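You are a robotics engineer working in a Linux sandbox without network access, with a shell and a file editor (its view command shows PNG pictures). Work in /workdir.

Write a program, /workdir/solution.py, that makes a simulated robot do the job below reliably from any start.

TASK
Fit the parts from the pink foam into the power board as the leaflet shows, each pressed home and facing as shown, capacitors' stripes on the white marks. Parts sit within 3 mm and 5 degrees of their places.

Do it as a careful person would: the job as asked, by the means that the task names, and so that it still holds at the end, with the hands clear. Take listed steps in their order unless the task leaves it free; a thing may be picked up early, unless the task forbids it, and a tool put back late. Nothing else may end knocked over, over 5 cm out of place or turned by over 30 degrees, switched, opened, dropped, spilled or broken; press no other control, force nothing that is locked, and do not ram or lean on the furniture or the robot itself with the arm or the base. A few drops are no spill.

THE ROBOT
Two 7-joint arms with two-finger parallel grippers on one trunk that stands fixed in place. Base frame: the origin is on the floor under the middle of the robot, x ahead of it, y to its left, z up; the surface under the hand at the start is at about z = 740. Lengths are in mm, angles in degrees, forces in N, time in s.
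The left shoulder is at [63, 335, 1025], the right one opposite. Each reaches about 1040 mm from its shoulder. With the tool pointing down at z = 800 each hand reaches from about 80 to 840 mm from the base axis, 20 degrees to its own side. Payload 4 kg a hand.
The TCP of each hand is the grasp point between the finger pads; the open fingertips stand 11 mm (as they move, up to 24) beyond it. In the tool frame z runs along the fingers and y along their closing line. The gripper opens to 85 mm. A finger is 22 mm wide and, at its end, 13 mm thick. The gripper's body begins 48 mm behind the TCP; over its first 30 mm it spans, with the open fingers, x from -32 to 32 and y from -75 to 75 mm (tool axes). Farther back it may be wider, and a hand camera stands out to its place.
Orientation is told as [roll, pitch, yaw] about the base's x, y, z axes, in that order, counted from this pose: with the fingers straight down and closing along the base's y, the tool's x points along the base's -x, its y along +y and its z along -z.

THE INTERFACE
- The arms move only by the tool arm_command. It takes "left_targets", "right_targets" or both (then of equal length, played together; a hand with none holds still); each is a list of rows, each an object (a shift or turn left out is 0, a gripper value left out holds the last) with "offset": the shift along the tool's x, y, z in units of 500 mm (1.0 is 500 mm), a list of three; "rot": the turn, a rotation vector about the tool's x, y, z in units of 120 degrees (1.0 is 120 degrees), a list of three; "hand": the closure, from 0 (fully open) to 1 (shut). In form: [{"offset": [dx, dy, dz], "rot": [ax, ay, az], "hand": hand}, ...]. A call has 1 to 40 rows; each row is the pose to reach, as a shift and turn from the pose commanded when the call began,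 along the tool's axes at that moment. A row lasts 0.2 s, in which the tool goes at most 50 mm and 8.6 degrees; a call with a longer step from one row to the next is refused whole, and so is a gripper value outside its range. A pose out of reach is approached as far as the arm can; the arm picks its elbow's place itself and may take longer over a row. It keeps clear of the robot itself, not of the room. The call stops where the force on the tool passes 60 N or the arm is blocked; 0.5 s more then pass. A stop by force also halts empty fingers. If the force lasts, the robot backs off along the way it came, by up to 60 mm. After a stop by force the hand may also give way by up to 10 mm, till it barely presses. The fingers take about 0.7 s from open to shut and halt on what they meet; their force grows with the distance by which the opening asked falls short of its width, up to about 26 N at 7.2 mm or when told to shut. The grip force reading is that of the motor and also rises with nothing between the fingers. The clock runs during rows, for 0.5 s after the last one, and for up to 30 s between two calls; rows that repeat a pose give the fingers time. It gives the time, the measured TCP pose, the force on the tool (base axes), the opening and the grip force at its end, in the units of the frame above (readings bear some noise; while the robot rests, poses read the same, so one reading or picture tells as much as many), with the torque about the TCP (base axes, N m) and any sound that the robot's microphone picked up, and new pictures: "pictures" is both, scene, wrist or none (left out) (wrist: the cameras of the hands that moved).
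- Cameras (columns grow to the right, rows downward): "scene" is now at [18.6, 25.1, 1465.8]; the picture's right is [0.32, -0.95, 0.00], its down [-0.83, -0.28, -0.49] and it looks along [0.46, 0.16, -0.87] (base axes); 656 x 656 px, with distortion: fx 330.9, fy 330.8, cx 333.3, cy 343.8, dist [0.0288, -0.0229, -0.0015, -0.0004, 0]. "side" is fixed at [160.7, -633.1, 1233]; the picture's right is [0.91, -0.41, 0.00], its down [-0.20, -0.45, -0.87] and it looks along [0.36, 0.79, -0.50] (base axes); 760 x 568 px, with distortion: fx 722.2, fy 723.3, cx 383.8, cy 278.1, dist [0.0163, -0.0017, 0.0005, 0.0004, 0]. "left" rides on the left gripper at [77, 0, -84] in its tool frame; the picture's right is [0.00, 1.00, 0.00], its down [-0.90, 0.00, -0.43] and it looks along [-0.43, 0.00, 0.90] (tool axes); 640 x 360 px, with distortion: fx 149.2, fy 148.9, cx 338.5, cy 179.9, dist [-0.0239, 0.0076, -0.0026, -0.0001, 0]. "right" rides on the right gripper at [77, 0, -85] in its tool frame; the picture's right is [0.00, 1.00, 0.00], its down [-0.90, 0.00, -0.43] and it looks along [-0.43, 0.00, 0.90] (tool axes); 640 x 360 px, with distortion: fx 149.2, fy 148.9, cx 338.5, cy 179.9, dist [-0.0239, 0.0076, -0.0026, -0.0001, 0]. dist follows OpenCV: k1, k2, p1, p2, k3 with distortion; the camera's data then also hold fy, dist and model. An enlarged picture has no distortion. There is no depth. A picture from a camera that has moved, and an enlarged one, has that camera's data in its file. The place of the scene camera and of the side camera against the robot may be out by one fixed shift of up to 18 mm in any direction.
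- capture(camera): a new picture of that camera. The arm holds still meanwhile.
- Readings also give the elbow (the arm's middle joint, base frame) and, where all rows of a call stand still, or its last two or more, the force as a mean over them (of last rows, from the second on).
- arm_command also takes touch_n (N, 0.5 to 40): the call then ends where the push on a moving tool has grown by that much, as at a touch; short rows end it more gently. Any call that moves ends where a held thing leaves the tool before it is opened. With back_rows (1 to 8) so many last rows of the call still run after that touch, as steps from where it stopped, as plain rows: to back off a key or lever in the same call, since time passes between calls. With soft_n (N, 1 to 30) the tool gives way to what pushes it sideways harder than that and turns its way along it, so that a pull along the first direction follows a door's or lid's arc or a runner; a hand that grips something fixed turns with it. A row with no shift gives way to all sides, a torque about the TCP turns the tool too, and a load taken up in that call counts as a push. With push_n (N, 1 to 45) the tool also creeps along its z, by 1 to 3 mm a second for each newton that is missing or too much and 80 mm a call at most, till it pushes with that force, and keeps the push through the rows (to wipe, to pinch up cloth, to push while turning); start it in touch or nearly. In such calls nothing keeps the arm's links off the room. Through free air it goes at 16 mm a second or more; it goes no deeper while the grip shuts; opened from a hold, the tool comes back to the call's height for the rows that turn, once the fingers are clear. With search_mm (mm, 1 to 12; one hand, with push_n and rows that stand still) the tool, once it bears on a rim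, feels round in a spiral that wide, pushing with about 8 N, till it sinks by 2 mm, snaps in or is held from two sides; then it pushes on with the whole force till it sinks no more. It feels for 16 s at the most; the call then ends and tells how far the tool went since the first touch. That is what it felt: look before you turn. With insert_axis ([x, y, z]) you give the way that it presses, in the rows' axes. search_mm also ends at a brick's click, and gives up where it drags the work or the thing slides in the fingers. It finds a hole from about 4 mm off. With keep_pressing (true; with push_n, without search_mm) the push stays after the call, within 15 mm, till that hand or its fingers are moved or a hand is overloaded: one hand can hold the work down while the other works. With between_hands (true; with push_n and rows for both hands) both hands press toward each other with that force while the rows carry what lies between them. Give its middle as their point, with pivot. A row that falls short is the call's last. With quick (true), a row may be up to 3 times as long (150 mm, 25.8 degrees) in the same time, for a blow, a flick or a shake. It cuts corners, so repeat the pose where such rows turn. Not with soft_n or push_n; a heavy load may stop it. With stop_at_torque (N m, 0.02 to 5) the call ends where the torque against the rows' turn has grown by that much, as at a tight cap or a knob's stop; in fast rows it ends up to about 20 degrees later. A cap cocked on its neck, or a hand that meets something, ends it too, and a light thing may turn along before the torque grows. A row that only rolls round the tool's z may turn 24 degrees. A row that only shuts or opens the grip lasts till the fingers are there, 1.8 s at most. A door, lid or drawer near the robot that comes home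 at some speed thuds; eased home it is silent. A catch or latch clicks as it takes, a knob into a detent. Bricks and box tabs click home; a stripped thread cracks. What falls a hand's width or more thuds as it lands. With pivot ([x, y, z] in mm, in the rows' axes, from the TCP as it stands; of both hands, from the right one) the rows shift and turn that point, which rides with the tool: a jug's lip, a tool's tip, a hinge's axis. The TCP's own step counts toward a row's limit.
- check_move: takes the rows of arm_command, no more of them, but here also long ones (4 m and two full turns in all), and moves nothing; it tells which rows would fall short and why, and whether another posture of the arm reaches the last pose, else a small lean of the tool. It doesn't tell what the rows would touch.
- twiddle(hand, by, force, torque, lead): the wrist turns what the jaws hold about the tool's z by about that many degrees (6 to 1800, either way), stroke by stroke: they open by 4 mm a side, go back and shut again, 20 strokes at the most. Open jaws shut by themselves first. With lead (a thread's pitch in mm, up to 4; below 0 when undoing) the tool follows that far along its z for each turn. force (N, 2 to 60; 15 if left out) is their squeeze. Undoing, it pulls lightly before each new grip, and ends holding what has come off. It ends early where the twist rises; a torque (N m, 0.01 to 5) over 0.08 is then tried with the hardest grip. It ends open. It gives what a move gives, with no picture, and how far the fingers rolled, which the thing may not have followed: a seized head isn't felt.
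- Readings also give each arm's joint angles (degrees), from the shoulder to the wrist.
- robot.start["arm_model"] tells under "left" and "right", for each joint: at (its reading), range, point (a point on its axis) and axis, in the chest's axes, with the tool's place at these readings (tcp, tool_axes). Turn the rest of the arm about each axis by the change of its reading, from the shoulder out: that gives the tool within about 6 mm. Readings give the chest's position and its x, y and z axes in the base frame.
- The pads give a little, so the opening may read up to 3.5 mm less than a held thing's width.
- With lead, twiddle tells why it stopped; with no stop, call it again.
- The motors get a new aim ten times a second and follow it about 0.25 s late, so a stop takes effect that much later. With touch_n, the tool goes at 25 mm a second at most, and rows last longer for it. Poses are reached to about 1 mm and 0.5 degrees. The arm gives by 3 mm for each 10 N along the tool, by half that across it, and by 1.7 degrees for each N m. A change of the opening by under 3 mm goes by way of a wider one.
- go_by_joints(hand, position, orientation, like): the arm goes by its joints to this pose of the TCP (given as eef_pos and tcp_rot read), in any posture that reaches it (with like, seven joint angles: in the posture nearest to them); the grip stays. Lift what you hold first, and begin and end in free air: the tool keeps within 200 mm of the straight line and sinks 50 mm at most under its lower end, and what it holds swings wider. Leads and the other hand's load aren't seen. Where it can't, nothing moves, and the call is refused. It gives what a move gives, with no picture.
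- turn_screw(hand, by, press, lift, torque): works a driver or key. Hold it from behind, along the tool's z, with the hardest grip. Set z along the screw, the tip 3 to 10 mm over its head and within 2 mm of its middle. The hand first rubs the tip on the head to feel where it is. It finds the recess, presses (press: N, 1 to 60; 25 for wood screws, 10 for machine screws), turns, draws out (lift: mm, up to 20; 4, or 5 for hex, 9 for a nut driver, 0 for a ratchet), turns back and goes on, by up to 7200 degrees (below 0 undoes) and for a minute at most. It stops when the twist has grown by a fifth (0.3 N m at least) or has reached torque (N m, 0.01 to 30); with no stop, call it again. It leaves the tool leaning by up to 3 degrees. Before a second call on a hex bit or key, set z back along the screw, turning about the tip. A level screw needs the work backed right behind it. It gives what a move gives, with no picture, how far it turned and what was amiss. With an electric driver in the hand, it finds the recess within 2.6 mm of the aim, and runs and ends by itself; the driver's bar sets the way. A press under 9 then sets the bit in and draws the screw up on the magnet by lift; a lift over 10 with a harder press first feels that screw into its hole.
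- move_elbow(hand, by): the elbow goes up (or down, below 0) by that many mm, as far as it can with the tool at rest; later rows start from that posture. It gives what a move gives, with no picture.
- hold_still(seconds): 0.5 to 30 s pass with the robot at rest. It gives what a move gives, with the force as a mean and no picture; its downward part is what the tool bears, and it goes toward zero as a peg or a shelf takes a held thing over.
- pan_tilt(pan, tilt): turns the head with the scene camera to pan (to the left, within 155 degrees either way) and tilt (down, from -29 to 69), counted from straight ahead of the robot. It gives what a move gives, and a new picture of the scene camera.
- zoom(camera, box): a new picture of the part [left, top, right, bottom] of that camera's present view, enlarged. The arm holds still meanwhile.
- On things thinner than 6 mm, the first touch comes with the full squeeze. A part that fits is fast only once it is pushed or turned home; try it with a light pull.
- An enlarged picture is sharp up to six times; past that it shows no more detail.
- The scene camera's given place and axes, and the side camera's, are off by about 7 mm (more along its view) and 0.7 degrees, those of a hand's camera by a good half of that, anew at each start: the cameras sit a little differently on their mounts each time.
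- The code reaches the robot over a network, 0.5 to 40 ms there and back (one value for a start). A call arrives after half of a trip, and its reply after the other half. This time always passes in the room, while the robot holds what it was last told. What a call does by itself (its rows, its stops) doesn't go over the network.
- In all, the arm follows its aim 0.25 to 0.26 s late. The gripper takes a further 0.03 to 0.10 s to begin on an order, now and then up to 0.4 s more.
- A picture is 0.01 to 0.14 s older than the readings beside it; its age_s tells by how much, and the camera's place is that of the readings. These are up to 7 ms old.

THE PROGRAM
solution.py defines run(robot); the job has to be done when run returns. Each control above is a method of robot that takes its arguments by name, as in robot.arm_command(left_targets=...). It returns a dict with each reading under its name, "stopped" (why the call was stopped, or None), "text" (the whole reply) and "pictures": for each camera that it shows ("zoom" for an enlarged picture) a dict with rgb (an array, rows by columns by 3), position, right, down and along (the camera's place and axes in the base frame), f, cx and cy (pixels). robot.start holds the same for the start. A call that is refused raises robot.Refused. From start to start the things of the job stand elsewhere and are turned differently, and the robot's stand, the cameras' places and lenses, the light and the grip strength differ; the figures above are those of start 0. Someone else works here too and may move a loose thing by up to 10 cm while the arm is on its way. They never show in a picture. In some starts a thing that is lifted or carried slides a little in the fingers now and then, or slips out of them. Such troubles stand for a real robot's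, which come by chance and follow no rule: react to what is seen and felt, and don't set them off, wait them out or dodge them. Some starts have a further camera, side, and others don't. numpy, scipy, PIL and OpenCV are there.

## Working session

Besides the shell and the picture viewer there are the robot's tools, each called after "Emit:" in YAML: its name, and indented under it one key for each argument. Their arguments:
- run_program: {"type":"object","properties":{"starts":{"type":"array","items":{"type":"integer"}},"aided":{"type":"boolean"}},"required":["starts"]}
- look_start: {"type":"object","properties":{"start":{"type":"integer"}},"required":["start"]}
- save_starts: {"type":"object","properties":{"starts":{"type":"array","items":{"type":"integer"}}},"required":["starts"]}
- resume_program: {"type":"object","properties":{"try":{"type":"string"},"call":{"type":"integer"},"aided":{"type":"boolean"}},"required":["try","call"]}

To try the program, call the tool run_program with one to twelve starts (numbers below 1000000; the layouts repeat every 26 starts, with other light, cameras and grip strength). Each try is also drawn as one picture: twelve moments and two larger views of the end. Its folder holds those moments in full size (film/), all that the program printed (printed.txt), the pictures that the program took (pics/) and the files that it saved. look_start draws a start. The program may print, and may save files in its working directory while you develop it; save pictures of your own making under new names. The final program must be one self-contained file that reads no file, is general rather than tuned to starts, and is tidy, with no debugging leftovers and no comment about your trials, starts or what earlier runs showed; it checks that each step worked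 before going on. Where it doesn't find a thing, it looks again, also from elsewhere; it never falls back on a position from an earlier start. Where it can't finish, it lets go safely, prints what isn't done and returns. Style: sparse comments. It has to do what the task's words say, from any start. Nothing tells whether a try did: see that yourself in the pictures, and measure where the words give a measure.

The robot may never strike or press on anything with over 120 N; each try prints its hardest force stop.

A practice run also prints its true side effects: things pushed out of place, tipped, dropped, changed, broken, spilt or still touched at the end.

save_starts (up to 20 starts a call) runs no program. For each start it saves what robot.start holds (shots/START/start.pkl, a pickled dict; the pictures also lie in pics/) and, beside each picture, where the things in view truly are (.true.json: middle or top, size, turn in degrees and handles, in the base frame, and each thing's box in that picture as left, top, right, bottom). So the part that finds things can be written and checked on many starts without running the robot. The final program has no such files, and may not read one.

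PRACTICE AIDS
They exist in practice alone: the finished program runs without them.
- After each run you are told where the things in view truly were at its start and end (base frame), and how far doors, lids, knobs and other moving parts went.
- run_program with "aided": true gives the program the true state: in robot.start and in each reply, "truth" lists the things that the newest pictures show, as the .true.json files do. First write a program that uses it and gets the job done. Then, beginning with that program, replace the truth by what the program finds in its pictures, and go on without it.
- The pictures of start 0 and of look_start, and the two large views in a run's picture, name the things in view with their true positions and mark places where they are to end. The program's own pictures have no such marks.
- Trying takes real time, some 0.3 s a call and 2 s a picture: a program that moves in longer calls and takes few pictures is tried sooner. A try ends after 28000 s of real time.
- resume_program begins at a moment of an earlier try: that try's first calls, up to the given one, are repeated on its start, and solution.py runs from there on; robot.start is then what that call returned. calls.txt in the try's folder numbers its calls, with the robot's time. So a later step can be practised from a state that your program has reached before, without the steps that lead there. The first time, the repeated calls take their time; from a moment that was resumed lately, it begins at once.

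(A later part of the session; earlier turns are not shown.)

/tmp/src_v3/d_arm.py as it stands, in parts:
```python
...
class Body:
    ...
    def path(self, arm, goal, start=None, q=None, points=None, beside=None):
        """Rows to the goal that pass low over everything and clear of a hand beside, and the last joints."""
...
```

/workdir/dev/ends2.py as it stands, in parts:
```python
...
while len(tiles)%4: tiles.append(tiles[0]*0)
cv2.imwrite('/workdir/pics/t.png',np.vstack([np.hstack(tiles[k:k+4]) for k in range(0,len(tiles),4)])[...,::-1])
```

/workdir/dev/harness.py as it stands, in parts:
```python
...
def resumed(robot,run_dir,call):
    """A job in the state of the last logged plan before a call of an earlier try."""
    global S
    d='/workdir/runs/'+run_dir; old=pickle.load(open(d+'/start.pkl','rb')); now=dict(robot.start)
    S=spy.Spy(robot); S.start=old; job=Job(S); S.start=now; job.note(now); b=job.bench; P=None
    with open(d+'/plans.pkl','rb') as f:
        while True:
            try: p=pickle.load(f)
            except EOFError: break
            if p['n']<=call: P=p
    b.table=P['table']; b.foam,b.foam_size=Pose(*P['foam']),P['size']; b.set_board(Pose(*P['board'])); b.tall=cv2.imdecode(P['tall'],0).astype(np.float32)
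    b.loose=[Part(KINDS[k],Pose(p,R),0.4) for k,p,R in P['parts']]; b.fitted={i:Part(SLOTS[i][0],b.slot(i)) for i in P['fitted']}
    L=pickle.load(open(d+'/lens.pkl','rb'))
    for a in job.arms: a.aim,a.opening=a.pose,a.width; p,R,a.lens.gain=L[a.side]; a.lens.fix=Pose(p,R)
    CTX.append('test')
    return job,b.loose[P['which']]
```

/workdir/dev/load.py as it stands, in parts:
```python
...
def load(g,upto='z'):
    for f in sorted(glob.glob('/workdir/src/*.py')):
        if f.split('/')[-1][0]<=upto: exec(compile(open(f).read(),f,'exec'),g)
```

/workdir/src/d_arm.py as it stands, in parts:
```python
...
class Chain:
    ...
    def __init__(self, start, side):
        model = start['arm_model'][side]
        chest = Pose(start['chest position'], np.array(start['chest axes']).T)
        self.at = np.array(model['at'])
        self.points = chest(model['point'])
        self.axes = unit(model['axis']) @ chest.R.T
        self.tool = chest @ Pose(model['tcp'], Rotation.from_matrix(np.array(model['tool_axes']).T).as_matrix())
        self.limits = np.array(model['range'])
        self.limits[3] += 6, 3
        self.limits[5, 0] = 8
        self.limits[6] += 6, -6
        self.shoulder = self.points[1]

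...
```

```bash
cd /workdir && cat src/c_world.py
```

```text
# ---------------------------------------------------------------- the bench

TABLE, FOAM_RISE, BOARD_RISE, PLATE_RISE, TALLEST = 740, 13, 30, 8, 150
BOARD_SIZE, PLATE_SIZE = (250, 180), (274, 204)
LEAFLET_WIDTH, LEAFLET_LEAN = 420, 30
SLOTS = [(KINDS[key], np.array([x, y, 0.0])) for step in STEPS for key, x, y in step]
ORDER = [step.tolist() for step in np.split(np.arange(len(SLOTS)), np.cumsum([len(step) for step in STEPS[:-1]]))]


class Part:
    def __init__(self, kind, pose, score=1.0):
        self.kind, self.pose, self.score, self.failed = kind, pose, score, []

    @property
    def middle(self):
        return self.pose(self.kind.middle)

    @property
    def hull(self):
        return self.kind.hull.placed(self.pose)

    def overlaps(self, other):
        if np.linalg.norm(self.middle - other.middle) > self.kind.radius + other.kind.radius:
            return False
        shares = [np.mean(a.hull.distance(b.pose(b.kind.skin[::7])) < -1) for a, b in ((self, other), (other, self))]
        return max(shares) > 0.12


def count_near(records, kind, spot, reach):
    """How many of some kinds and places are of this kind and near this spot."""
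    return sum(other is kind and np.linalg.norm(spot - place) < reach for other, place in records)


def disc(radius):
    return cv2.getStructuringElement(cv2.MORPH_ELLIPSE, (2 * radius + 1,) * 2)


def find_face(views, ground, z):
    """Pose and size of the largest level face of a colour, or None."""
    grid = Grid((500, 0), 650, 2)
    votes, seen = (sum(view.flatten(mask(view.rgb).astype(np.float32), grid, z) for view in views)
                   for mask in (ground, lambda rgb: rgb[..., 0] >= 0))
    mask = cv2.morphologyEx((votes > 0.5 * seen + 1e-3).astype(np.uint8), cv2.MORPH_CLOSE, np.ones((3, 3)))
    outlines = cv2.findContours(cv2.morphologyEx(mask, cv2.MORPH_OPEN, np.ones((5, 5))), cv2.RETR_EXTERNAL,
                                cv2.CHAIN_APPROX_NONE)[0]
    outline = max(outlines, key=cv2.contourArea, default=None)
    if outline is None or cv2.contourArea(outline) * grid.step ** 2 < 25000:
        return None
    edge, tries = grid.at(outline[:, 0, 1], outline[:, 0, 0]), []
    for yaw in cv2.minAreaRect(outline)[2] + np.arange(-4, 4, 0.25):
        depths = edge @ turn(Z, yaw)[:2, :2] @ np.c_[np.eye(2), -np.eye(2)]
        sides = np.array([np.median(depth[depth > depth.max() - 14]) for depth in depths.T])
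        tries.append((np.abs(depths - sides).min(1).clip(max=3).sum(), yaw, sides))
    _, yaw, sides = min(tries, key=lambda result: result[0])
    return Pose(z * Z, turn(Z, yaw)).along((*(sides[:2] - sides[2:]) / 2, 0)), sides[:2] + sides[2:] + grid.step


def register(moving, fixed):
    """The level pose that lays one set of points best on another."""
    a, b = (points[:, 0] + 1j * points[:, 1] for points in (moving, fixed))
    spin = np.vdot(a - a.mean(), b - b.mean())
    R = turn(Z, np.degrees(np.angle(spin)))
    return Pose(fixed.mean(0) - R @ moving.mean(0), R)


class Bench:
    """Where everything is."""

    def __init__(self):
        self.table, self.grid = TABLE, Grid((480, 0), (420, 720), 2)
        self.tall = np.zeros(self.grid.shape, np.float32)
        self.floor, self.bare = self.tall + TABLE, self.tall == 0
        self.foam = self.foam_size = self.board = None
        self.loose, self.fitted, self.phantoms, self.leaflet = [], {}, [], []

    def set_board(self, board):
        self.board = board
        self.fixtures = [block(*self.foam_size + 6, (-FOAM_RISE, 0), 'ground').placed(self.foam),
                         block(*BOARD_SIZE, (-3, 0), 'ground').placed(board),
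                         block(*PLATE_SIZE, (-BOARD_RISE, PLATE_RISE - BOARD_RISE), 'ground').placed(board)]
        self.faces = [block(*self.foam_size, (-0.1, 0), 'ground').placed(self.foam), self.fixtures[1]]
        self.floor = np.full(self.grid.shape, self.table, np.float32)
        for solid in self.fixtures[::-1]:
            corners = ((solid.corners[:, :2] - self.grid.low) / self.grid.step * 16).astype(np.int32)
            cv2.fillConvexPoly(self.floor, cv2.convexHull(corners), solid.corners[:, 2].max(), shift=4)
        for index, part in self.fitted.items():
            part.pose = self.slot(index)

    @property
    def parts(self):
        return self.loose + list(self.fitted.values())

    def slot(self, index):
        return self.board.along(SLOTS[index][1])

    def empty_holes(self):
        return np.vstack([place + np.pad(kind.pins, ((0, 0), (0, 1)))
                          for index, (kind, place) in enumerate(SLOTS) if index not in self.fitted])

    def relief(self, without=None, unknown=True):
        """The height of everything but one part, for each cell."""
        heights = np.maximum(self.floor, self.table + unknown * self.tall)
        for part in self.parts:
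            if part is not without:
                points = part.pose(part.kind.skin)
                np.maximum.at(heights, self.grid.cells(points), points[:, 2])
        return heights

    def skyline(self):
        """The height that a travelling hand keeps above."""
        return cv2.dilate(np.maximum(self.relief() + 8, self.table + 45), disc(5))

    def headroom(self, points, heights):
        return (points[:, 2] - heights[self.grid.cells(points)]).min()

    def obstacles(self, part):
        """Points on all that is around a part."""
        heights, points = self.relief(part), self.grid.points()
        near = np.linalg.norm(points - part.middle * [1, 1, 0], axis=-1) < 130
        drops = heights - cv2.erode(heights, np.ones((3, 3)))
        walls = [points[near & (drops > 3)] + (heights - share * drops)[near & (drops > 3)][:, None] * Z
                 for share in (0.25, 0.5, 0.75)]
        return np.vstack([points[near] + heights[near][:, None] * Z] + walls)

    def free_spots(self, shoulder):
        """A few places with room, best on the foam and in reach of both arms, with their costs."""
        points, spots = self.grid.points(self.floor), []
        edge = (self.foam_size / 2 - np.abs(self.foam.inv()(points)[..., :2])).min(-1)
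        free = self.bare & (self.relief() <= np.where(edge > 0, self.floor, self.table + 1))
        room = cv2.distanceTransform(free.astype(np.uint8), cv2.DIST_L2, 3) * self.grid.step
        own, other = (np.linalg.norm((points - shoulder * (1, side, 1))[..., :2], axis=-1) for side in (1, -1))
        costs = 0.3 * np.maximum(np.maximum(own, other), 600) + 3 * np.abs(own - own.clip(300, 640)) + 20 * (edge < 0)
        costs -= 2 * np.minimum(room, 55) + edge / 10
        for _ in range(4):
            cell = np.unravel_index(costs.argmin(), costs.shape)
            spots.append((costs[cell], points[cell]))
            costs[np.linalg.norm(points - points[cell], axis=-1) < 45] = 1e6
        return spots

    def place_board(self, views, doubt):
        """Finds the board by the holes that are still empty. Its turn is known to within doubt."""
        empty = self.empty_holes()
        dots = np.vstack([view.on_level(find_dots(view, self.board.p, printed_board), self.board.p[2])
                          for view in views])
        distinct = dots[np.unique(np.rint(dots / 3), axis=0, return_index=True)[1]]
        tries = [(yaw, *best_shift(Pose(self.board.p, turn(Z, yaw))(empty)[:, :2], distinct[:, :2], 30, 2.5))
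                 for yaw in heading(self.board.R[:, 0]) + np.arange(-doubt, doubt, 1.5)]
        yaw, shift, _ = max(tries, key=lambda result: result[2])
        pose = Pose(self.board.p + [*shift, 0], turn(Z, yaw))
        for tolerance in (2.5, 1.5, 1):
            gaps, nearest = cKDTree(pose(empty)).query(dots)
            good = gaps < tolerance
            if len(set(nearest[good])) < 0.6 * len(empty):
                raise Trouble('the holes of the board were not recognised')
            pose = register(empty[nearest[good]], dots[good])
        self.set_board(pose)

    def sights(self, kind, views, spot, slack=6, without=None, most=4):
        views = sorted((view for view in views if view.shows(spot, 4)), key=lambda view: -view.scale(spot))
        near = [part.hull for part in self.parts if part is not without and np.linalg.norm(part.middle - spot) < 70]
        return [Sight(view, kind, spot, slack, near + self.faces + self.leaflet) for view in views[:most]]

    def search(self, kind, sights, spot):
        return search(kind, sights, spot, lambda points: self.floor[self.grid.cells(points)])[0]

    def plugged(self, part):
        """Whether a part's pins may stick in the foam or in its rim."""
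        tips = (self.foam.inv() @ part.pose)([(*pin, -PIN) for pin in part.kind.pins])
        return part.pose.R[2, 2] > 0.7 and (np.abs(tips + 5.5 * Z) < (*self.foam_size / 2 + 7, 4.2)).all(1).any()

    def dropped(self, part, pose):
        """Takes a part to lie right under where it was lost. A score of 0 asks for a look."""
        part.pose, part.score, part.failed = pose.moved(-self.headroom(pose(part.kind.skin), self.floor) * Z), 0, []
        self.loose.append(part)

    def unsunk(self, kind, pose):
        """A pose raised by the little that it reaches into the ground."""
        points = pose(kind.skin[kind.skin[:, 2] > 0])
        return pose.moved(np.clip(self.floor[self.grid.cells(points)].min() - points[:, 2].min(), 0, 2) * Z)

    def credit(self, kind, spot):
        """From 1 down: halved for each time that such a part was sought there in vain."""
        return 0.5 ** count_near(self.phantoms, kind, spot, 6 + kind.radius / 2)

    def rests(self, part):
        """From 1 down: how well a part lies on the ground."""
        points = part.pose(part.kind.skin)
        gaps = points[:, 2] - self.floor[self.grid.cells(points)]
        sunk = -np.percentile(gaps[part.kind.skin[:, 2] > 0], 3)
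        sunk = max([sunk] + [-np.percentile(sheet.distance(points), 5) - 3 for sheet in self.leaflet])
        return 0.4 + 0.6 * np.exp(-(max(gaps.min() - 2, sunk - 2, 0) / 4) ** 2)


class Survey:
    """Finds the loose parts, and whatever else stands about, in views of the whole bench."""

    def __init__(self, bench, views):
        self.bench, self.views, self.grid, self.sheltered = bench, views, bench.grid, False
        self.grounds = [self.ground_pixels(view) for view in views]
        self.background = surroundings(np.vstack([view.rgb[mask][::50] for view, mask in zip(views, self.grounds)]))

    def table_colour(self, lens):
        """The logarithm of the commonest colour that a camera sees around the foam."""
        bench, angles = self.bench, np.linspace(0, 2 * np.pi, 60)
        ring = np.c_[np.cos(angles), np.sin(angles), -np.ones(60)]
        ring = bench.foam(np.vstack([ring * [*bench.foam_size * size, FOAM_RISE] for size in (0.75, 0.9, 1.05)]))
        ring = ring[bench.floor[self.grid.cells(ring)] < bench.table + 1]
        samples = np.log(8.0 + np.vstack([view.rgb[tuple(view.project(ring[view.shows(ring)]).astype(int).T[::-1])]
                                          for view in self.views if view.lens is lens]))
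        tints = samples - 0.9 * samples[:, 1:2]
        alike = cdist(tints, tints) < 0.08
        return np.median(samples[alike[alike.sum(1).argmax()]], 0).astype(np.float32)

    def ground_pixels(self, view):
        """The pixels that show the bare table, foam or board."""
        red, green, blue = cv2.split(np.log(blur(view.rgb, 1) + np.float32(8)) - self.table_colour(view.lens))
        table = (np.abs(red - green) < 0.13) & (np.abs(blue - green) < 0.13) & (green > -0.9)
        foam, board = (view.silhouette([face]) for face in self.bench.faces)
        return (table | foam & pinkish(view.rgb) | board & orange(view.rgb)) & ~view.silhouette(view.covers, 12)

    def carve(self, rises, backdrop=()):
        """Bounds the height of unknown things: the way to any bit of ground that is seen is free."""
        known = self.bench.fixtures + [part.hull for part in self.bench.parts] + list(backdrop)
        masks = [cv2.erode((ground | view.silhouette(known, 5)).astype(np.uint8), disc(2))
                 for view, ground in zip(self.views, self.grounds)]
        lowest = np.full(self.grid.shape, TALLEST, np.float32)
        for rise in rises[::-1]:
            for view, mask in zip(self.views, masks):
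                lowest[view.flatten(mask, self.grid, self.bench.table + rise) > 0] = rise
        return lowest

    def map_obstacles(self):
        bench, lowest = self.bench, self.carve(range(0, TALLEST, 10))
        bench.bare = bare = cv2.morphologyEx((lowest == 0).astype(np.uint8), cv2.MORPH_OPEN, disc(3)) > 0
        ahead = np.indices(self.grid.shape)[1] - np.percentile(bare.argmax(1)[bare.any(1)], 30)
        bench.tall = cv2.dilate(np.where((cv2.medianBlur(lowest, 5) > 30) & (ahead > 6), lowest, 0), disc(2))
        foot, bench.leaflet = self.leaflet_foot(), []
        if foot:
            behind, aside, _ = np.moveaxis(foot.inv()(self.grid.points()), -1, 0)
            ramp = np.clip(behind / np.tan(np.radians(LEAFLET_LEAN)), 0, 2 * TALLEST)
            bench.tall = np.where((np.abs(aside) < LEAFLET_WIDTH / 2 + 18) & (behind > -20), ramp, bench.tall)
            self.sheltered = (np.abs(aside) < LEAFLET_WIDTH / 2 + 80) & (behind > 10)
            sheet = block((4, 50), LEAFLET_WIDTH + 20, (0, 2 * TALLEST), 'paper')
            bench.leaflet = [sheet.placed(foot @ Pose(R=turn(Y, LEAFLET_LEAN)))]

    def leaflet_foot(self):
        """The leaflet leans back from the straightest pale stretch of what stands behind the foam. Gives its middle."""
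        origin, tall, depths, lines = self.bench.foam.p - FOAM_RISE * Z, self.bench.tall, np.arange(100, 450, 2), []
        cells = self.grid.points(origin[2]) - origin
        rows, columns = np.arange(len(tall)), ((tall > 0) & (cells[..., 0] > 0)).argmax(1)
        light = np.max([view.flatten(view.rgb.min(-1), self.grid, origin[2] + 8) for view in self.views], 0)
        front, light = cells[rows, columns], light[rows, np.minimum(columns + 4, tall.shape[1] - 1)]
        pale = (light / max(np.percentile(light, 85), 1)).clip(max=1) ** 2
        for yaw in np.arange(-30, 30, 0.5):
            near = pale * (np.abs(front @ turn(Z, yaw)[:, 0] - depths[:, None]) < 3)
            shares = cv2.blur(near, (LEAFLET_WIDTH // self.grid.step, 1), borderType=cv2.BORDER_CONSTANT)
            depth, row = np.unravel_index(shares.argmax(), shares.shape)
            lines.append((shares.max(), yaw, depths[depth], front[row] @ turn(Z, yaw)[:, 1]))
        share, yaw, depth, middle = max(lines)
        return Pose(origin, turn(Z, yaw)).along((depth, middle, 0)) if share > 0.4 else None

    def openness(self, lowest, kind):
        """For each cell, how likely a place it is for a part: ringed by ground, and with nothing over it."""
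        reach = int(kind.radius / self.grid.step)
        ring = (disc(reach + 5) - np.pad(disc(reach), 5)).astype(np.float32)
        share = cv2.filter2D((lowest < 10).astype(np.float32), -1, ring / ring.sum())
        off = self.grid.points() - self.bench.foam.p
        covered = cv2.dilate(cv2.medianBlur(lowest, 3), disc(4)) == TALLEST
        covered &= (off[..., 0] > 0) | (np.abs(off[..., 1]) > 260)
        on_board = cv2.dilate((self.bench.floor > self.bench.table + 20).astype(np.uint8), disc(6)) > 0
        return (0.3 + 0.7 * share) ** 2 * np.where(covered, 0.4, np.where(on_board, 0.6, 1))

    def unexplained(self, view):
        """The pixels that show no hand, known part, leaflet, bare board or dark rim."""
        bench = self.bench
        rims = view.silhouette(bench.fixtures[::2], 2) & ~view.silhouette(bench.faces) & (view.rgb[..., 1] < 70)
        rims |= view.silhouette(bench.faces[1:], 3) & orange(view.rgb)
        return ~(rims | view.silhouette(view.covers + bench.leaflet + [part.hull for part in bench.parts], 3))

    def blots(self, kind, clear, openness):
        """The places where the views agree on a blot of a kind's colours and size, and their strengths."""
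        grid, levels = Grid(self.bench.foam.p + 60 * Y, (330, 520), 3), self.bench.table + np.array([7, 16, 26, 38, 50])
        table = [likeness(np.s_[:], paints, self.background).clip(0, 1) for paints in (kind.paints[:1], kind.paints)]
        table, total = np.pad(np.array([*table, np.ones_like(table[0])], np.float32).T, ((0, 1), (0, 0))), 0
        for view, mask in zip(self.views, clear):
            image = cv2.resize(np.take(table, np.where(mask, view.bins, len(table) - 1)[::2, ::2], 0), view.size)
            total = total + np.array([view.flatten(image, grid, z) for z in levels])
        cells, wide, strengths = self.grid.cells(grid.points()), 0.3 * kind.radius / grid.step, []
        for share, z in zip(total[..., :2] / (total[..., 2:] + 0.3), levels):
            contrast = (blur(share, wide) - blur(share, 3 * wide)).clip(0)
            strengths.append(np.sqrt(contrast.prod(-1)) * openness[cells] * (z > self.bench.floor[cells] - 2))
        best, level = np.max(strengths, 0), np.argmax(strengths, 0)
        rows, columns = np.nonzero((best == cv2.dilate(best, disc(int(wide + 2)))) & (best > 0.02))
        return zip(np.c_[grid.at(rows, columns), levels[level[rows, columns]]], best[rows, columns])

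    def find_parts(self):
        """Fits models at the likeliest places, then at the places that these leave unexplained."""
        bench, tries, tried = self.bench, [], []
        wanted = [kind for k, (kind, _) in enumerate(SLOTS) if k not in bench.fitted]
        for part in bench.loose:
            sights = bench.sights(part.kind, self.views, part.middle, without=part)
            if sights:
                _, part.score = refine(part.kind, sights, part.pose, (1, 1, 1, 3, 3, 3), bands=(2.0, 1.4))
                tries += [part] if part.score > 0.15 else []
        bench.loose = list(tries)
        for least in (0.15, 0.1, 0.1, 0.06, 0.03):
            lowest = np.where(self.sheltered, np.float32(TALLEST), self.carve([3, 30, 45, 60, 90], bench.leaflet))
            clear = [self.unexplained(view) for view in self.views]
            for kind in dict.fromkeys(wanted):
                missing = wanted.count(kind) - sum(part.kind is kind and part.score > 2 * least for part in bench.loose)
                if not missing and (least < 0.1 or all(p.score > 0.3 for p in bench.loose if p.kind is kind)):
                    continue
                openness = self.openness(lowest, kind)
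                spots = [(strength * 0.6 ** count_near(tried, kind, spot, 8) * bench.credit(kind, spot), spot)
                         for spot, strength in self.blots(kind, clear, openness)
                         if (missing or strength > 0.15) and count_near(tried, kind, spot, 8) < 2]
                for _, spot in sorted(spots, key=lambda item: -item[0])[:missing + 2]:
                    tried.append((kind, spot))
                    sights = bench.sights(kind, self.views, spot, 10)
                    if sights:
                        part = Part(kind, *refine(kind, sights, bench.search(kind, sights, spot), bands=(2.0, 1.4)))
                        part.score *= openness[self.grid.cells(part.middle)] * bench.rests(part)
                        part.score *= bench.credit(kind, part.middle)
                        tries.append(part)
            bench.loose, left = [], list(wanted)
            for part in sorted(tries, key=lambda part: -part.score * part.kind.radius ** 0.5):
                if part.score > least and part.kind in left and not any(map(part.overlaps, bench.parts)):
                    left.remove(part.kind)
                    bench.loose.append(part)
```

```bash
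cd /workdir && cat > dev/spot.py <<'E'
"""Crops of a place from the zoom pictures of a run: spot.py run x y z first last [max]"""
import sys,glob,json,os; import load; load.load(globals())
d='/workdir/runs/'+sys.argv[1]; P=np.array(sys.argv[2:5],float); a,b=map(int,sys.argv[5:7]); most=int(sys.argv[7]) if len(sys.argv)>7 else 24
reach=float(sys.argv[8]) if len(sys.argv)>8 else 45
tiles=[]
for f in sorted(glob.glob(d+'/pics/*_zoom.json'),key=lambda f:int(os.path.basename(f).split('_')[0])):
    n=int(os.path.basename(f).split('_')[0])
    if not a<=n<=b: continue
    j=json.load(open(f)); q=P-j['position']; z=q@j['along']
    if z<40: continue
    u,v=j['cx']+j['f']*(q@j['right'])/z,j['cy']+j['f']*(q@j['down'])/z
    if not(10<u<630 and 10<v<350): continue
    tiles.append((n,f,u,v,j['f']*reach/z,z))
tiles=[tiles[k] for k in np.unique(np.linspace(0,len(tiles)-1,most).astype(int))]
out=[]
for n,f,u,v,r,z in tiles:
    im=cv2.imread(f[:-4]+'png'); s=120/r
    t=cv2.warpAffine(im,np.array([[s,0,120-s*u],[0,s,120-s*v]]),(240,240),flags=cv2.INTER_CUBIC)
    cv2.putText(t,'%d d%.0f'%(n,z),(3,14),0,.5,(255,255,255),1); out.append(t)
while len(out)%6: out.append(out[0]*0)
cv2.imwrite('/workdir/pics/t.png',np.vstack([np.hstack(out[k:k+6]) for k in range(0,len(out),6)]))
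E
ls runs/047_start312/pics | tail -2; dev/py spot.py 047_start312 295 -3 750 0 5000 30
```

```text
999_zoom.json
999_zoom.png
```

View /workdir/pics/t.png

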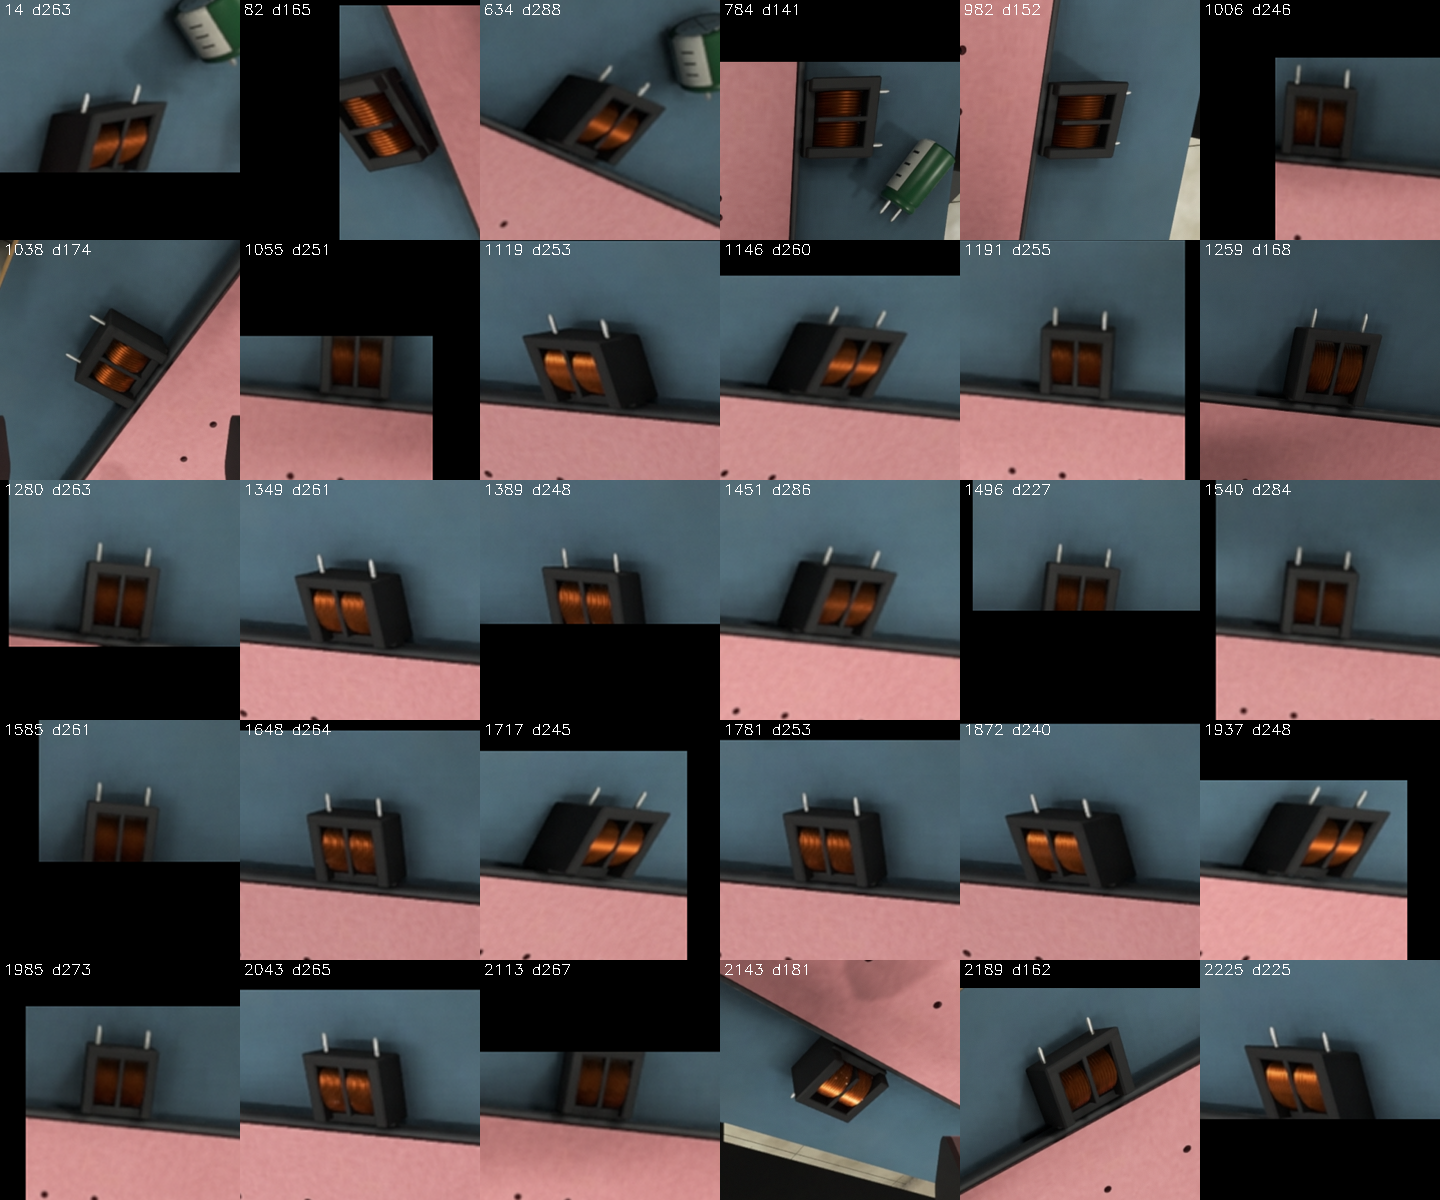

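```bash
cd /workdir && cat src/c_fit.py; cat runs/047_start312/pics/982_zoom.json; sed -n '955,990p' runs/047_start312/calls.txt | tr '\n' ';'
```

```text
# ---------------------------------------------------------------- fitting models to pictures

RANDOM = np.random.default_rng(0)
SLANTS, CHANCE = 8, 0.12
BOUNCES = np.log([(1, 1, 1), (1, 1, 1), (0.88, 1.02, 1.1), (1.28, 0.86, 0.87), (1.2, 1.0, 0.7)])


def colour_bins(rgb):
    coarse = (np.sqrt(np.clip(rgb, 0, 255) + 20.0) * 2.9 - 12.9).astype(np.int32)
    return (coarse[..., 0] * 36 + coarse[..., 1]) * 36 + coarse[..., 2]


def density(rgb):
    counts = np.bincount(colour_bins(rgb).ravel(), minlength=36 ** 3).astype(np.float32)
    return ndimage.gaussian_filter(counts.reshape(36, 36, 36), 0.55, truncate=2).ravel() / max(counts.sum(), 1)


def paint_density(colour, darkest, gloss, n=80000):
    shade = 1.25 * darkest ** RANDOM.random((n, 1))
    shade[::6] = 1.25 * darkest * RANDOM.uniform(0.45, 1, shade[::6].shape)
    shade[1::12] = RANDOM.uniform(1.25, 1.55, shade[1::12].shape)
    tint = RANDOM.normal(0, 0.025, (n, 3)) + BOUNCES[RANDOM.integers(0, len(BOUNCES), n)] * RANDOM.random((n, 1)) ** 2
    matt = shade * colour * np.exp(tint * np.clip(1.6 - shade, 0.5, 1.2))
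    sheen = gloss * shade ** 0.4 * np.exp(tint + RANDOM.normal(0, 0.85, (n, 1)))
    return density((matt ** 2.2 + sheen ** 2.2) ** (1 / 2.2) + RANDOM.normal(0, 2.5, (n, 3)))


DENSITY = {name: paint_density(*paint) for name, paint in PAINTS.items()}


def surroundings(pixels):
    """The density of colours that are no part: those given, also in shadow, and a little of any."""
    pixels = pixels[::max(len(pixels) // 4000, 1)]
    return density(np.vstack([pixels, pixels, pixels * 0.8, pixels * 0.6])) + 3e-5


def likeness(bins, paints, background, rivals=()):
    """From -1 to 1: how much more the pixels look like one of the paints than like the background or a rival."""
    own = np.max([DENSITY[paint][bins] for paint in paints], 0)
    other = np.max([background[bins]] + [DENSITY[paint][bins] for paint in rivals], 0)
    return (own - other) / (own + other)


def blur(image, pixels):
    return cv2.GaussianBlur(image, (0, 0), max(pixels, 0.3))


class Window:
    """A small square picture from the eye, centred on a target, with step mm to a pixel there."""

    def __init__(self, eye, target, reach, step, right=None):
        along = unit(target - eye)
        right = np.cross(along, Z if abs(along[2]) < 0.8 else X) if right is None else right
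        self.right = right = unit(right - along * (along @ right))
        self.eye, self.step, self.half = eye, step, int(reach / step)
        self.size, self.range = 2 * self.half + 1, np.linalg.norm(target - eye)
        f = self.range / step
        K = np.array([[f, 0, self.half], [0, f, self.half], [0, 0, 1]]) @ [right, np.cross(along, right), along]
        self.matrix, self.to_ray = np.c_[K, -K @ eye], np.linalg.inv(K)

    def draw(self, solids):
        """For each pixel the inverse depth, the index of the solid in front (else -1) and its normal."""
        n = self.size
        near, owner, normal = np.zeros((n, n), np.float32), np.full((n, n), -1), np.zeros((n, n, 3), np.float32)
        for index, solid in enumerate(solids):
            q = solid.corners @ self.matrix[:, :3].T + self.matrix[:, 3]
            low, high = np.zeros(2, int), np.full(2, n)
            if q[:, 2].min() > 1:
                uv = q[:, :2] / q[:, 2:]
                low, high = np.clip(uv.min(0), 0, n).astype(int), np.clip(uv.max(0) + 1, 0, n).astype(int)
            above = solid.planes[:, :3] @ self.eye + solid.planes[:, 3] + 1e-7
            front = above > 0
            if (low >= high).any() or not front.any():
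                continue
            a, b, c = (-(solid.planes[:, :3] @ self.to_ray).T / above).astype(np.float32)[..., None, None]
            u, v = (np.arange(low[k], high[k], dtype=np.float32) for k in (0, 1))
            s = a * u + (b * v[:, None] + c)
            enter, cut = s[front], np.s_[low[1]:high[1], low[0]:high[0]]
            first = enter.min(0)
            hit = (first > s[~front].max(0)) & (first > near[cut])
            near[cut][hit], owner[cut][hit] = first[hit], index
            normal[cut][hit] = solid.planes[front, :3][enter[:, hit].argmin(0)]
        return near, owner, normal


def slopes(image):
    return cv2.Sobel(image, -1, 1, 0), cv2.Sobel(image, -1, 0, 1)


def stencil(kind, eye, band, count, step, covers=(), right=None):
    """Probes of a part seen from the eye (in its frame): place, channel and signed weight. Also how rich the view is.

    Channel 0 tells edges, 1 any paint of the part, and the next ones one paint each. The last ones
    tell edges by their slant, and are used if the picture's right is given.
    """
    window = Window(eye, kind.middle, 1.08 * kind.radius + 2.5 * band, step, right)
    near, owner, normal = window.draw(kind.solids)
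    paint = np.array([kind.paints.index(solid.paint) for solid in kind.solids] + [-1])[owner]
    patch = 2 * paint + np.array([solid in kind.marks for solid in kind.solids] + [False])[owner]
    edges = np.zeros(near.shape, np.float32)
    for a, b in ((np.s_[1:], np.s_[:-1]), (np.s_[:, 1:], np.s_[:, :-1])):
        jump = np.abs(near[a] - near[b]) * window.range ** 2 > 1.5 + 3 * step
        edge = (patch[a] != patch[b]) | jump | (paint[a] >= 0) & ((normal[a] * normal[b]).sum(-1) < 0.8)
        edges[a] = np.maximum(edges[a], edge)
        edges[b] = np.maximum(edges[b], edge)
    wide = band / step
    inside = (owner >= 0).astype(np.float32)
    layers = [blur(edges, 0.4 * wide), inside] + [(paint == k).astype(np.float32) for k in range(len(kind.paints))]
    weights = np.array([layer - share * blur(layer, wide) for layer, share in zip(layers, [1] + [0.9] * 9)])
    weights[0] *= 0.5 * np.abs(weights[1:]).sum() / np.abs(weights[0]).sum() if right is None else 1.5 * wide
    spread = (blur(near, wide) + 1e-9 / window.range) / (blur(inside, wide) + 1e-9)
    near = np.where(owner >= 0, near, spread)
    total = np.abs(weights).sum()
    if covers:
        front, cover, _ = window.draw(covers)
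        clutter = np.array([solid.paint != 'ground' for solid in covers] + [False])[cover]
        hidden = ((front > near) | clutter & (owner < 0)).astype(np.uint8)
        weights *= cv2.dilate(hidden, np.ones((2 * int(wide / 2) + 3,) * 2)) == 0
    sums = np.cumsum(np.abs(weights), dtype=float)
    picks = np.searchsorted(sums, (np.arange(count) + RANDOM.random(count)) * sums[-1] / count)
    channel, v, u = np.unravel_index(np.minimum(picks, len(sums) - 1), weights.shape)
    points = eye + np.c_[u, v, np.ones(count)] @ window.to_ray.T / near[v, u, None]
    weight = np.sign(weights[channel, v, u]) * sums[-1] / total / count
    if right is not None:
        du, dv = slopes(blur(edges, 1))
        slant = np.arctan2(blur(2 * du * dv, 0.7 * wide), blur(du * du - dv * dv, 0.7 * wide))[v, u] / (2 * np.pi)
        channel = np.where(channel, channel, len(layers) + np.rint(slant * SLANTS) % SLANTS)
    probes = [part.astype(np.float32) for part in (np.c_[points, np.ones(count)].T, channel, weight)]
    return probes, total * step ** 2 / (30 * band * kind.radius)


class Sight:
    """What one view shows around a point, in the channels of a kind's stencils."""

    def __init__(self, view, kind, centre, slack=6, others=()):
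        self.view, self.kind = view, kind
        scale = view.scale(centre)
        reach = 1.25 * kind.radius + slack + 6
        self.window = window = Window(view.pose.p, centre, reach, max(0.9 / scale, reach / 85))
        H, size = view.matrix[:, :3] @ window.to_ray, (window.size,) * 2
        warp = lambda image, **border: cv2.warpPerspective(
            image, H, size, flags=cv2.INTER_LINEAR | cv2.WARP_INVERSE_MAP, **border)
        self.rgb = warp(blur(view.rgb, 0.4 * window.step * scale), borderMode=cv2.BORDER_REPLICATE)
        seen = warp(np.ones(view.rgb.shape[:2], np.float32)) > 0.99
        self.covers = view.covers + list(others)
        far = np.hypot(*(np.indices(size) - window.half)) * window.step > kind.radius + slack / 2
        paper = window.draw([solid for solid in others if solid.paint == 'paper'])[1] >= 0
        bins, around = colour_bins(self.rgb), far & seen & ~paper
        for paint in kind.paints:
            alike = around & (DENSITY[paint][bins] > 2e-4)
            if alike.sum() < 0.25 * around.sum():
                around &= ~alike
        background = surroundings(self.rgb[around])
        du, dv = slopes(blur(np.log(self.rgb + np.float32(25)), 0.7))
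        across = np.array([np.sqrt(((du * np.cos(a) + dv * np.sin(a)) ** 2).mean(-1))
                           for a in np.arange(SLANTS) * np.pi / SLANTS])
        edges = np.vstack([across.max(0)[None], (across - np.roll(across, SLANTS // 2, 0)).clip(0)])
        edges = 2 * edges / (edges + 0.25) - 1
        maps = [edges[0], likeness(bins, kind.paints, background)]
        for paint in kind.paints:
            rivals = [other for other in kind.paints if other != paint and {other, paint} != {'white', 'metal'}]
            maps.append(likeness(bins, [paint], background, rivals))
        seen[[0, -1]] = seen[:, [0, -1]] = False
        self.maps, self.seen = np.array([*maps, *edges[1:]], np.float32), seen

    def soften(self, mm):
        self.stack = np.vstack([blur(layer, mm / self.window.step) * self.seen for layer in self.maps])

    def probes(self, pose, band, count):
        """The stencil of the part at a pose. Readies the picture for it."""
        back, band = pose.inv(), max(band, 1.6 * self.window.step)
        self.soften(0.3 * band)
        return stencil(self.kind, back(self.window.eye), band, count, max(band / 2.5, self.kind.radius / 45),
                       [solid.placed(back) for solid in self.covers], back.R @ self.window.right)

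    def score(self, frames, points, channel, weight):
        """How well the probes agree with the picture, for each of the 4 x 4 frames."""
        q = (self.window.matrix @ frames).astype(np.float32) @ points
        v = np.clip(q[:, 1] / q[:, 2], 0, self.window.size - 1) + channel * self.window.size
        return (cv2.remap(self.stack, q[:, 0] / q[:, 2], v, cv2.INTER_LINEAR) * weight).sum(-1)


def frames_of(kind, turns, middles):
    frames = np.tile(np.eye(4), (len(middles), 1, 1))
    frames[:, :3, :3], frames[:, :3, 3] = turns, middles - turns @ kind.middle
    return frames


def sphere(n):
    z, a = 1 - (2 * np.arange(n) + 1) / n, np.arange(n) * np.pi * (3 - 5 ** 0.5)
    return np.c_[np.sqrt(1 - z * z) * np.cos(a), np.sqrt(1 - z * z) * np.sin(a), z]


DIRECTIONS = sphere(200)


def rough_score(kind, sights, turns, middles):
    band = 1 + kind.radius / 16
    if kind.stencils is None:
        made = [stencil(kind, kind.middle + 280 * d, band, 160, kind.radius / 26)[0] for d in DIRECTIONS]
        kind.stencils = [np.array(part) for part in zip(*made)]
    frames, total = frames_of(kind, turns, middles), 0
    for sight in sights:
        pick = (((sight.window.eye - middles)[:, None] @ turns)[:, 0] @ DIRECTIONS.T).argmax(1)
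        total += sight.score(frames, *(part[pick] for part in kind.stencils))
    return total / len(sights)


def search(kind, sights, spot, floor, n=2400):
    """The best pose of a part near a spot, with no other guess. floor gives the height that bears it."""
    for sight in sights:
        sight.soften(0.6 + kind.radius / 50)
    rests = Rotation.from_rotvec([[0, 0, 0], [180, 0, 0], [0, 90, 0], [0, -90, 0]] + 2 * [[90, 0, 0], [-90, 0, 0]],
                                 degrees=True)[RANDOM.integers(0, 8, n)]
    spin = lambda: Rotation.from_rotvec(RANDOM.uniform(0, 2 * np.pi, (n, 1)) * Z)
    turns = (spin() * (rests * spin() if kind.rolls else rests)).as_matrix()
    odd = np.arange(n) % 3 == 0
    turns[odd] = Rotation.from_quat(RANDOM.normal(size=(odd.sum(), 4))).as_matrix()
    middles = spot + RANDOM.normal(0, 1 + kind.radius / 6, (n, 3))
    drop = -(turns[:, 2] @ (kind.hull.corners - kind.middle).T).min(1)
    levels = floor(middles + RANDOM.normal(0, 8, (n, 3)))
    sunk = (turns[:, 2, 2] > 0.9) * RANDOM.choice([0, PIN], n)
    middles[:, 2] = levels + drop - sunk + odd * RANDOM.uniform(0, 4, n)
    scores = rough_score(kind, sights, turns, middles)
    for keep, brood, size in ((90, 10, 1.0), (50, 14, 0.75), (24, 22, 0.55), (12, 30, 0.4), (5, 50, 0.25)):
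        order, kept = np.argsort(-scores)[:600], []
        while len(order) and len(kept) < keep:
            kept.append(order[0])
            alike = np.einsum('nij,ij->n', turns[order], turns[order[0]]) > 1 + 2 * np.cos(np.radians(18))
            order = order[~alike | (np.linalg.norm(middles[order] - middles[order[0]], axis=1) > 4)]
        parents = np.repeat(kept, brood)
        twist = Rotation.from_rotvec(RANDOM.normal(0, size, (len(parents), 3)) * [7, 7, 10], degrees=True)
        shift = RANDOM.normal(0, size * (1 + kind.radius / 20), (len(parents), 3))
        new = twist.as_matrix() @ turns[parents], middles[parents] + shift
        scores = np.r_[scores[kept], rough_score(kind, sights, *new)]
        turns, middles = np.vstack([turns[kept], new[0]]), np.vstack([middles[kept], new[1]])
    frame = frames_of(kind, turns, middles)[scores.argmax()]
    return Pose(frame[:3, 3], frame[:3, :3]), scores.max()


SPREAD, FINE = (2, 2, 2, 6, 6, 8), (0.4, 0.4, 0.4, 1, 1, 1)


def refine(kind, sights, pose, spread=SPREAD, axes=np.eye(3), bands=(2.0, 1.2, 0.8), pull=0.002, least_shown=0.75):
    """Improves a pose by the cross-entropy method. spread is its doubt along and about the axes."""
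    spread, start = np.array(spread, float), pose(kind.middle)
    mean, cover = np.zeros(6), np.eye(6)

    def frames(x):
        twist = Rotation.from_rotvec((x[:, 3:] * spread[3:]) @ axes.T, degrees=True).as_matrix()
        return frames_of(kind, twist @ pose.R, start + (x[:, :3] * spread[:3]) @ axes.T)

    def pose_at(x):
        frame = frames(x[None])[0]
        return Pose(frame[:3, 3], frame[:3, :3])

    for band in bands:
        probes = [sight.probes(pose_at(mean), band, 1800 // (len(sights) + 1) + 200)[0] for sight in sights]
        shown = max(sum(np.abs(weight).sum() for _, _, weight in probes), least_shown * len(sights))
        agree = lambda f: sum(sight.score(f, *probe) for sight, probe in zip(sights, probes)) / shown
        for _ in range(5):
            x = RANDOM.normal(size=(40, 6)) @ np.linalg.cholesky(cover).T
            x = mean + np.vstack([x, -x])
            best = x[np.argsort(pull * (x ** 2).sum(1) - agree(frames(x)))[:14]]
            cover = 0.45 * cover + 0.55 * (best - mean).T @ (best - mean) / len(best) + 1e-5 * np.eye(6)
            mean = best.mean(0)
        cover = 1.5 * cover
    return pose_at(mean), float(agree(frames(mean[None]))[0])


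def lookalikes(kind, pose, turns_over):
    """Poses in which the part fills nearly the same room."""
    spins = [turn(Z, a) for a in (range(0, 360, 45) if kind.rolls else (0, 180) if kind.faces else (0,))]
    if turns_over:
        size, swaps = kind.high - kind.low, []
        for R in Rotation.create_group('O').as_matrix():
            if np.abs(np.abs(R) @ size - size).max() < 0.25 * size.max() and \
                    not any(np.allclose(R, other @ turn(Z, 180)) or kind.rolls and np.allclose(R @ Z, other @ Z)
                            for other in swaps):
                swaps.append(R)
        spins = [swap @ spin for swap in swaps for spin in spins]
    return [pose @ Pose(kind.middle - R @ kind.middle, R) for R in spins]


def evidence(kind, sights, pose):
    """How much of a part the pictures bear out, beyond chance."""
    frames, total = frames_of(kind, pose.R[None], pose(kind.middle)[None]), 0
    for sight in sights:
        probes, richness = sight.probes(pose, 1.0, 4000)
        total += richness * (sight.score(frames, *probes)[0] - CHANCE * np.abs(probes[2]).sum())
    return total / len(sights)


def cross_spins(kind, sights, pose):
    """The four spins of a can in which the cross on its top lies as in the pictures, if it is seen."""
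    spins, darkness = np.arange(-44, 45, 2), 0
    angles = np.radians(spins[:, None, None] + np.arange(45, 360, 90)[:, None])
    radii = np.linspace(0.2, 0.6, 7) * kind.high[1]
    arms = np.stack([radii * np.cos(angles), radii * np.sin(angles), 0 * radii * angles + kind.height], -1)
    shifts = np.array(list(itertools.product(*[np.linspace(-0.75, 0.75, 7)] * 2, [0])))
    for sight in sights:
        if angle(sight.window.eye - pose(kind.height * Z), pose.R[:, 2]) < 68:
            grey, scale = np.log(sight.view.rgb[..., 1] + np.float32(25)), sight.view.scale(pose.p)
            ridges = np.clip(blur(grey, 0.5 * scale) - blur(grey, 0.12 * scale), -0.1, 0.1)
            uv = sight.view.project(pose(arms.reshape(-1, 3) + shifts[:, None])).astype(np.float32)
            found = cv2.remap(ridges, uv, None, cv2.INTER_LINEAR).reshape(len(shifts), len(spins), -1).mean(-1).max(0)
            darkness = darkness + found - np.median(found)
    if np.max(darkness) < 0.025:
        return []
    return [pose @ Pose(R=turn(Z, spins[darkness.argmax()] + a)) for a in (0, 90, 180, 270)]


def settle(kind, sights, pose, turns_over=True, trust=0.0, spread=SPREAD, axes=np.eye(3), **options):
    """The best fit from a pose and its lookalikes, its score, and by how much it beats those that face otherwise.

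    Fits near the pose have a lead of trust.
    """
    def ranked(fits):
        lead = lambda other: trust * (differ(kind, pose, other) < 40) / (1 + (pose.gap(other)[0] / 4) ** 2)
        least = max(score for _, score in fits) - 0.12
        return sorted(((other, evidence(kind, sights, other) + lead(other)) for other, score in fits if score > least),
                      key=lambda fit: -fit[1])

    shakes = RANDOM.normal(size=(3, 6)).clip(-1.5, 1.5) * spread
    starts = lookalikes(kind, pose, turns_over) + [
        pose.turned(from_rotvec(axes @ x[3:]), pose(kind.middle)).moved(axes @ x[:3]) for x in (*shakes, *-shakes)]
    fits = ranked([refine(kind, sights, start, spread, axes, (2.0, 1.2), **options) for start in starts])
    spread = np.maximum(0.4 * np.array(spread), FINE)
    best, score = refine(kind, sights, fits[0][0], spread, axes, (1.1, 0.8), **options)
    spins = cross_spins(kind, sights, best) if kind.rolls else []
    if spins:
        fits = ranked([refine(kind, sights, spin, FINE, axes, (0.9,), **options) for spin in spins])
        best = fits[0][0]
    return best, score, fits[0][1] - max((merit for other, merit in fits if differ(kind, best, other) > 50), default=0)


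def differ(kind, a, b):
    """The angle between two poses of a part, but for a half turn that changes nothing."""
    return min(a.gap(b)[1], 180 if kind.faces else a.gap(b @ Pose(R=turn(Z, 180)))[1])
{"position": [366.5, -28.3, 910.3], "right": [-0.9936, 0.1131, -0.0026], "down": [0.1011, 0.8972, 0.4299], "along": [0.0509, 0.4269, -0.9029], "f": 585.3, "cx": 34.5, "cy": 388.3, "age_s": 0.036}955 1348.4 s move_elbow;956 1354.0 s arm_command;957 1356.7 s arm_command;958 1356.8 s zoom;959 1356.8 s zoom;960 1356.8 s zoom;961 1356.9 s zoom;962 1359.5 s arm_command;963 1359.5 s zoom;964 1359.5 s zoom;965 1359.5 s zoom;966 1359.6 s zoom;967 1361.6 s arm_command;968 1361.6 s zoom;969 1361.6 s zoom;970 1361.7 s zoom;971 1361.7 s zoom;972 1372.3 s arm_command;973 1376.9 s arm_command;974 1379.2 s arm_command;975 1383.6 s arm_command;976 1383.6 s zoom;977 1385.2 s arm_command;978 1385.2 s zoom;979 1386.6 s arm_command;980 1386.6 s zoom;981 1388.2 s move_elbow;982 1394.5 s arm_command;983 1395.5 s arm_command;984 1397.9 s arm_command;985 1398.0 s zoom;986 1398.0 s zoom;987 1398.0 s zoom;988 1398.0 s zoom;989 1399.9 s arm_command;990 1399.9 s zoom;
```

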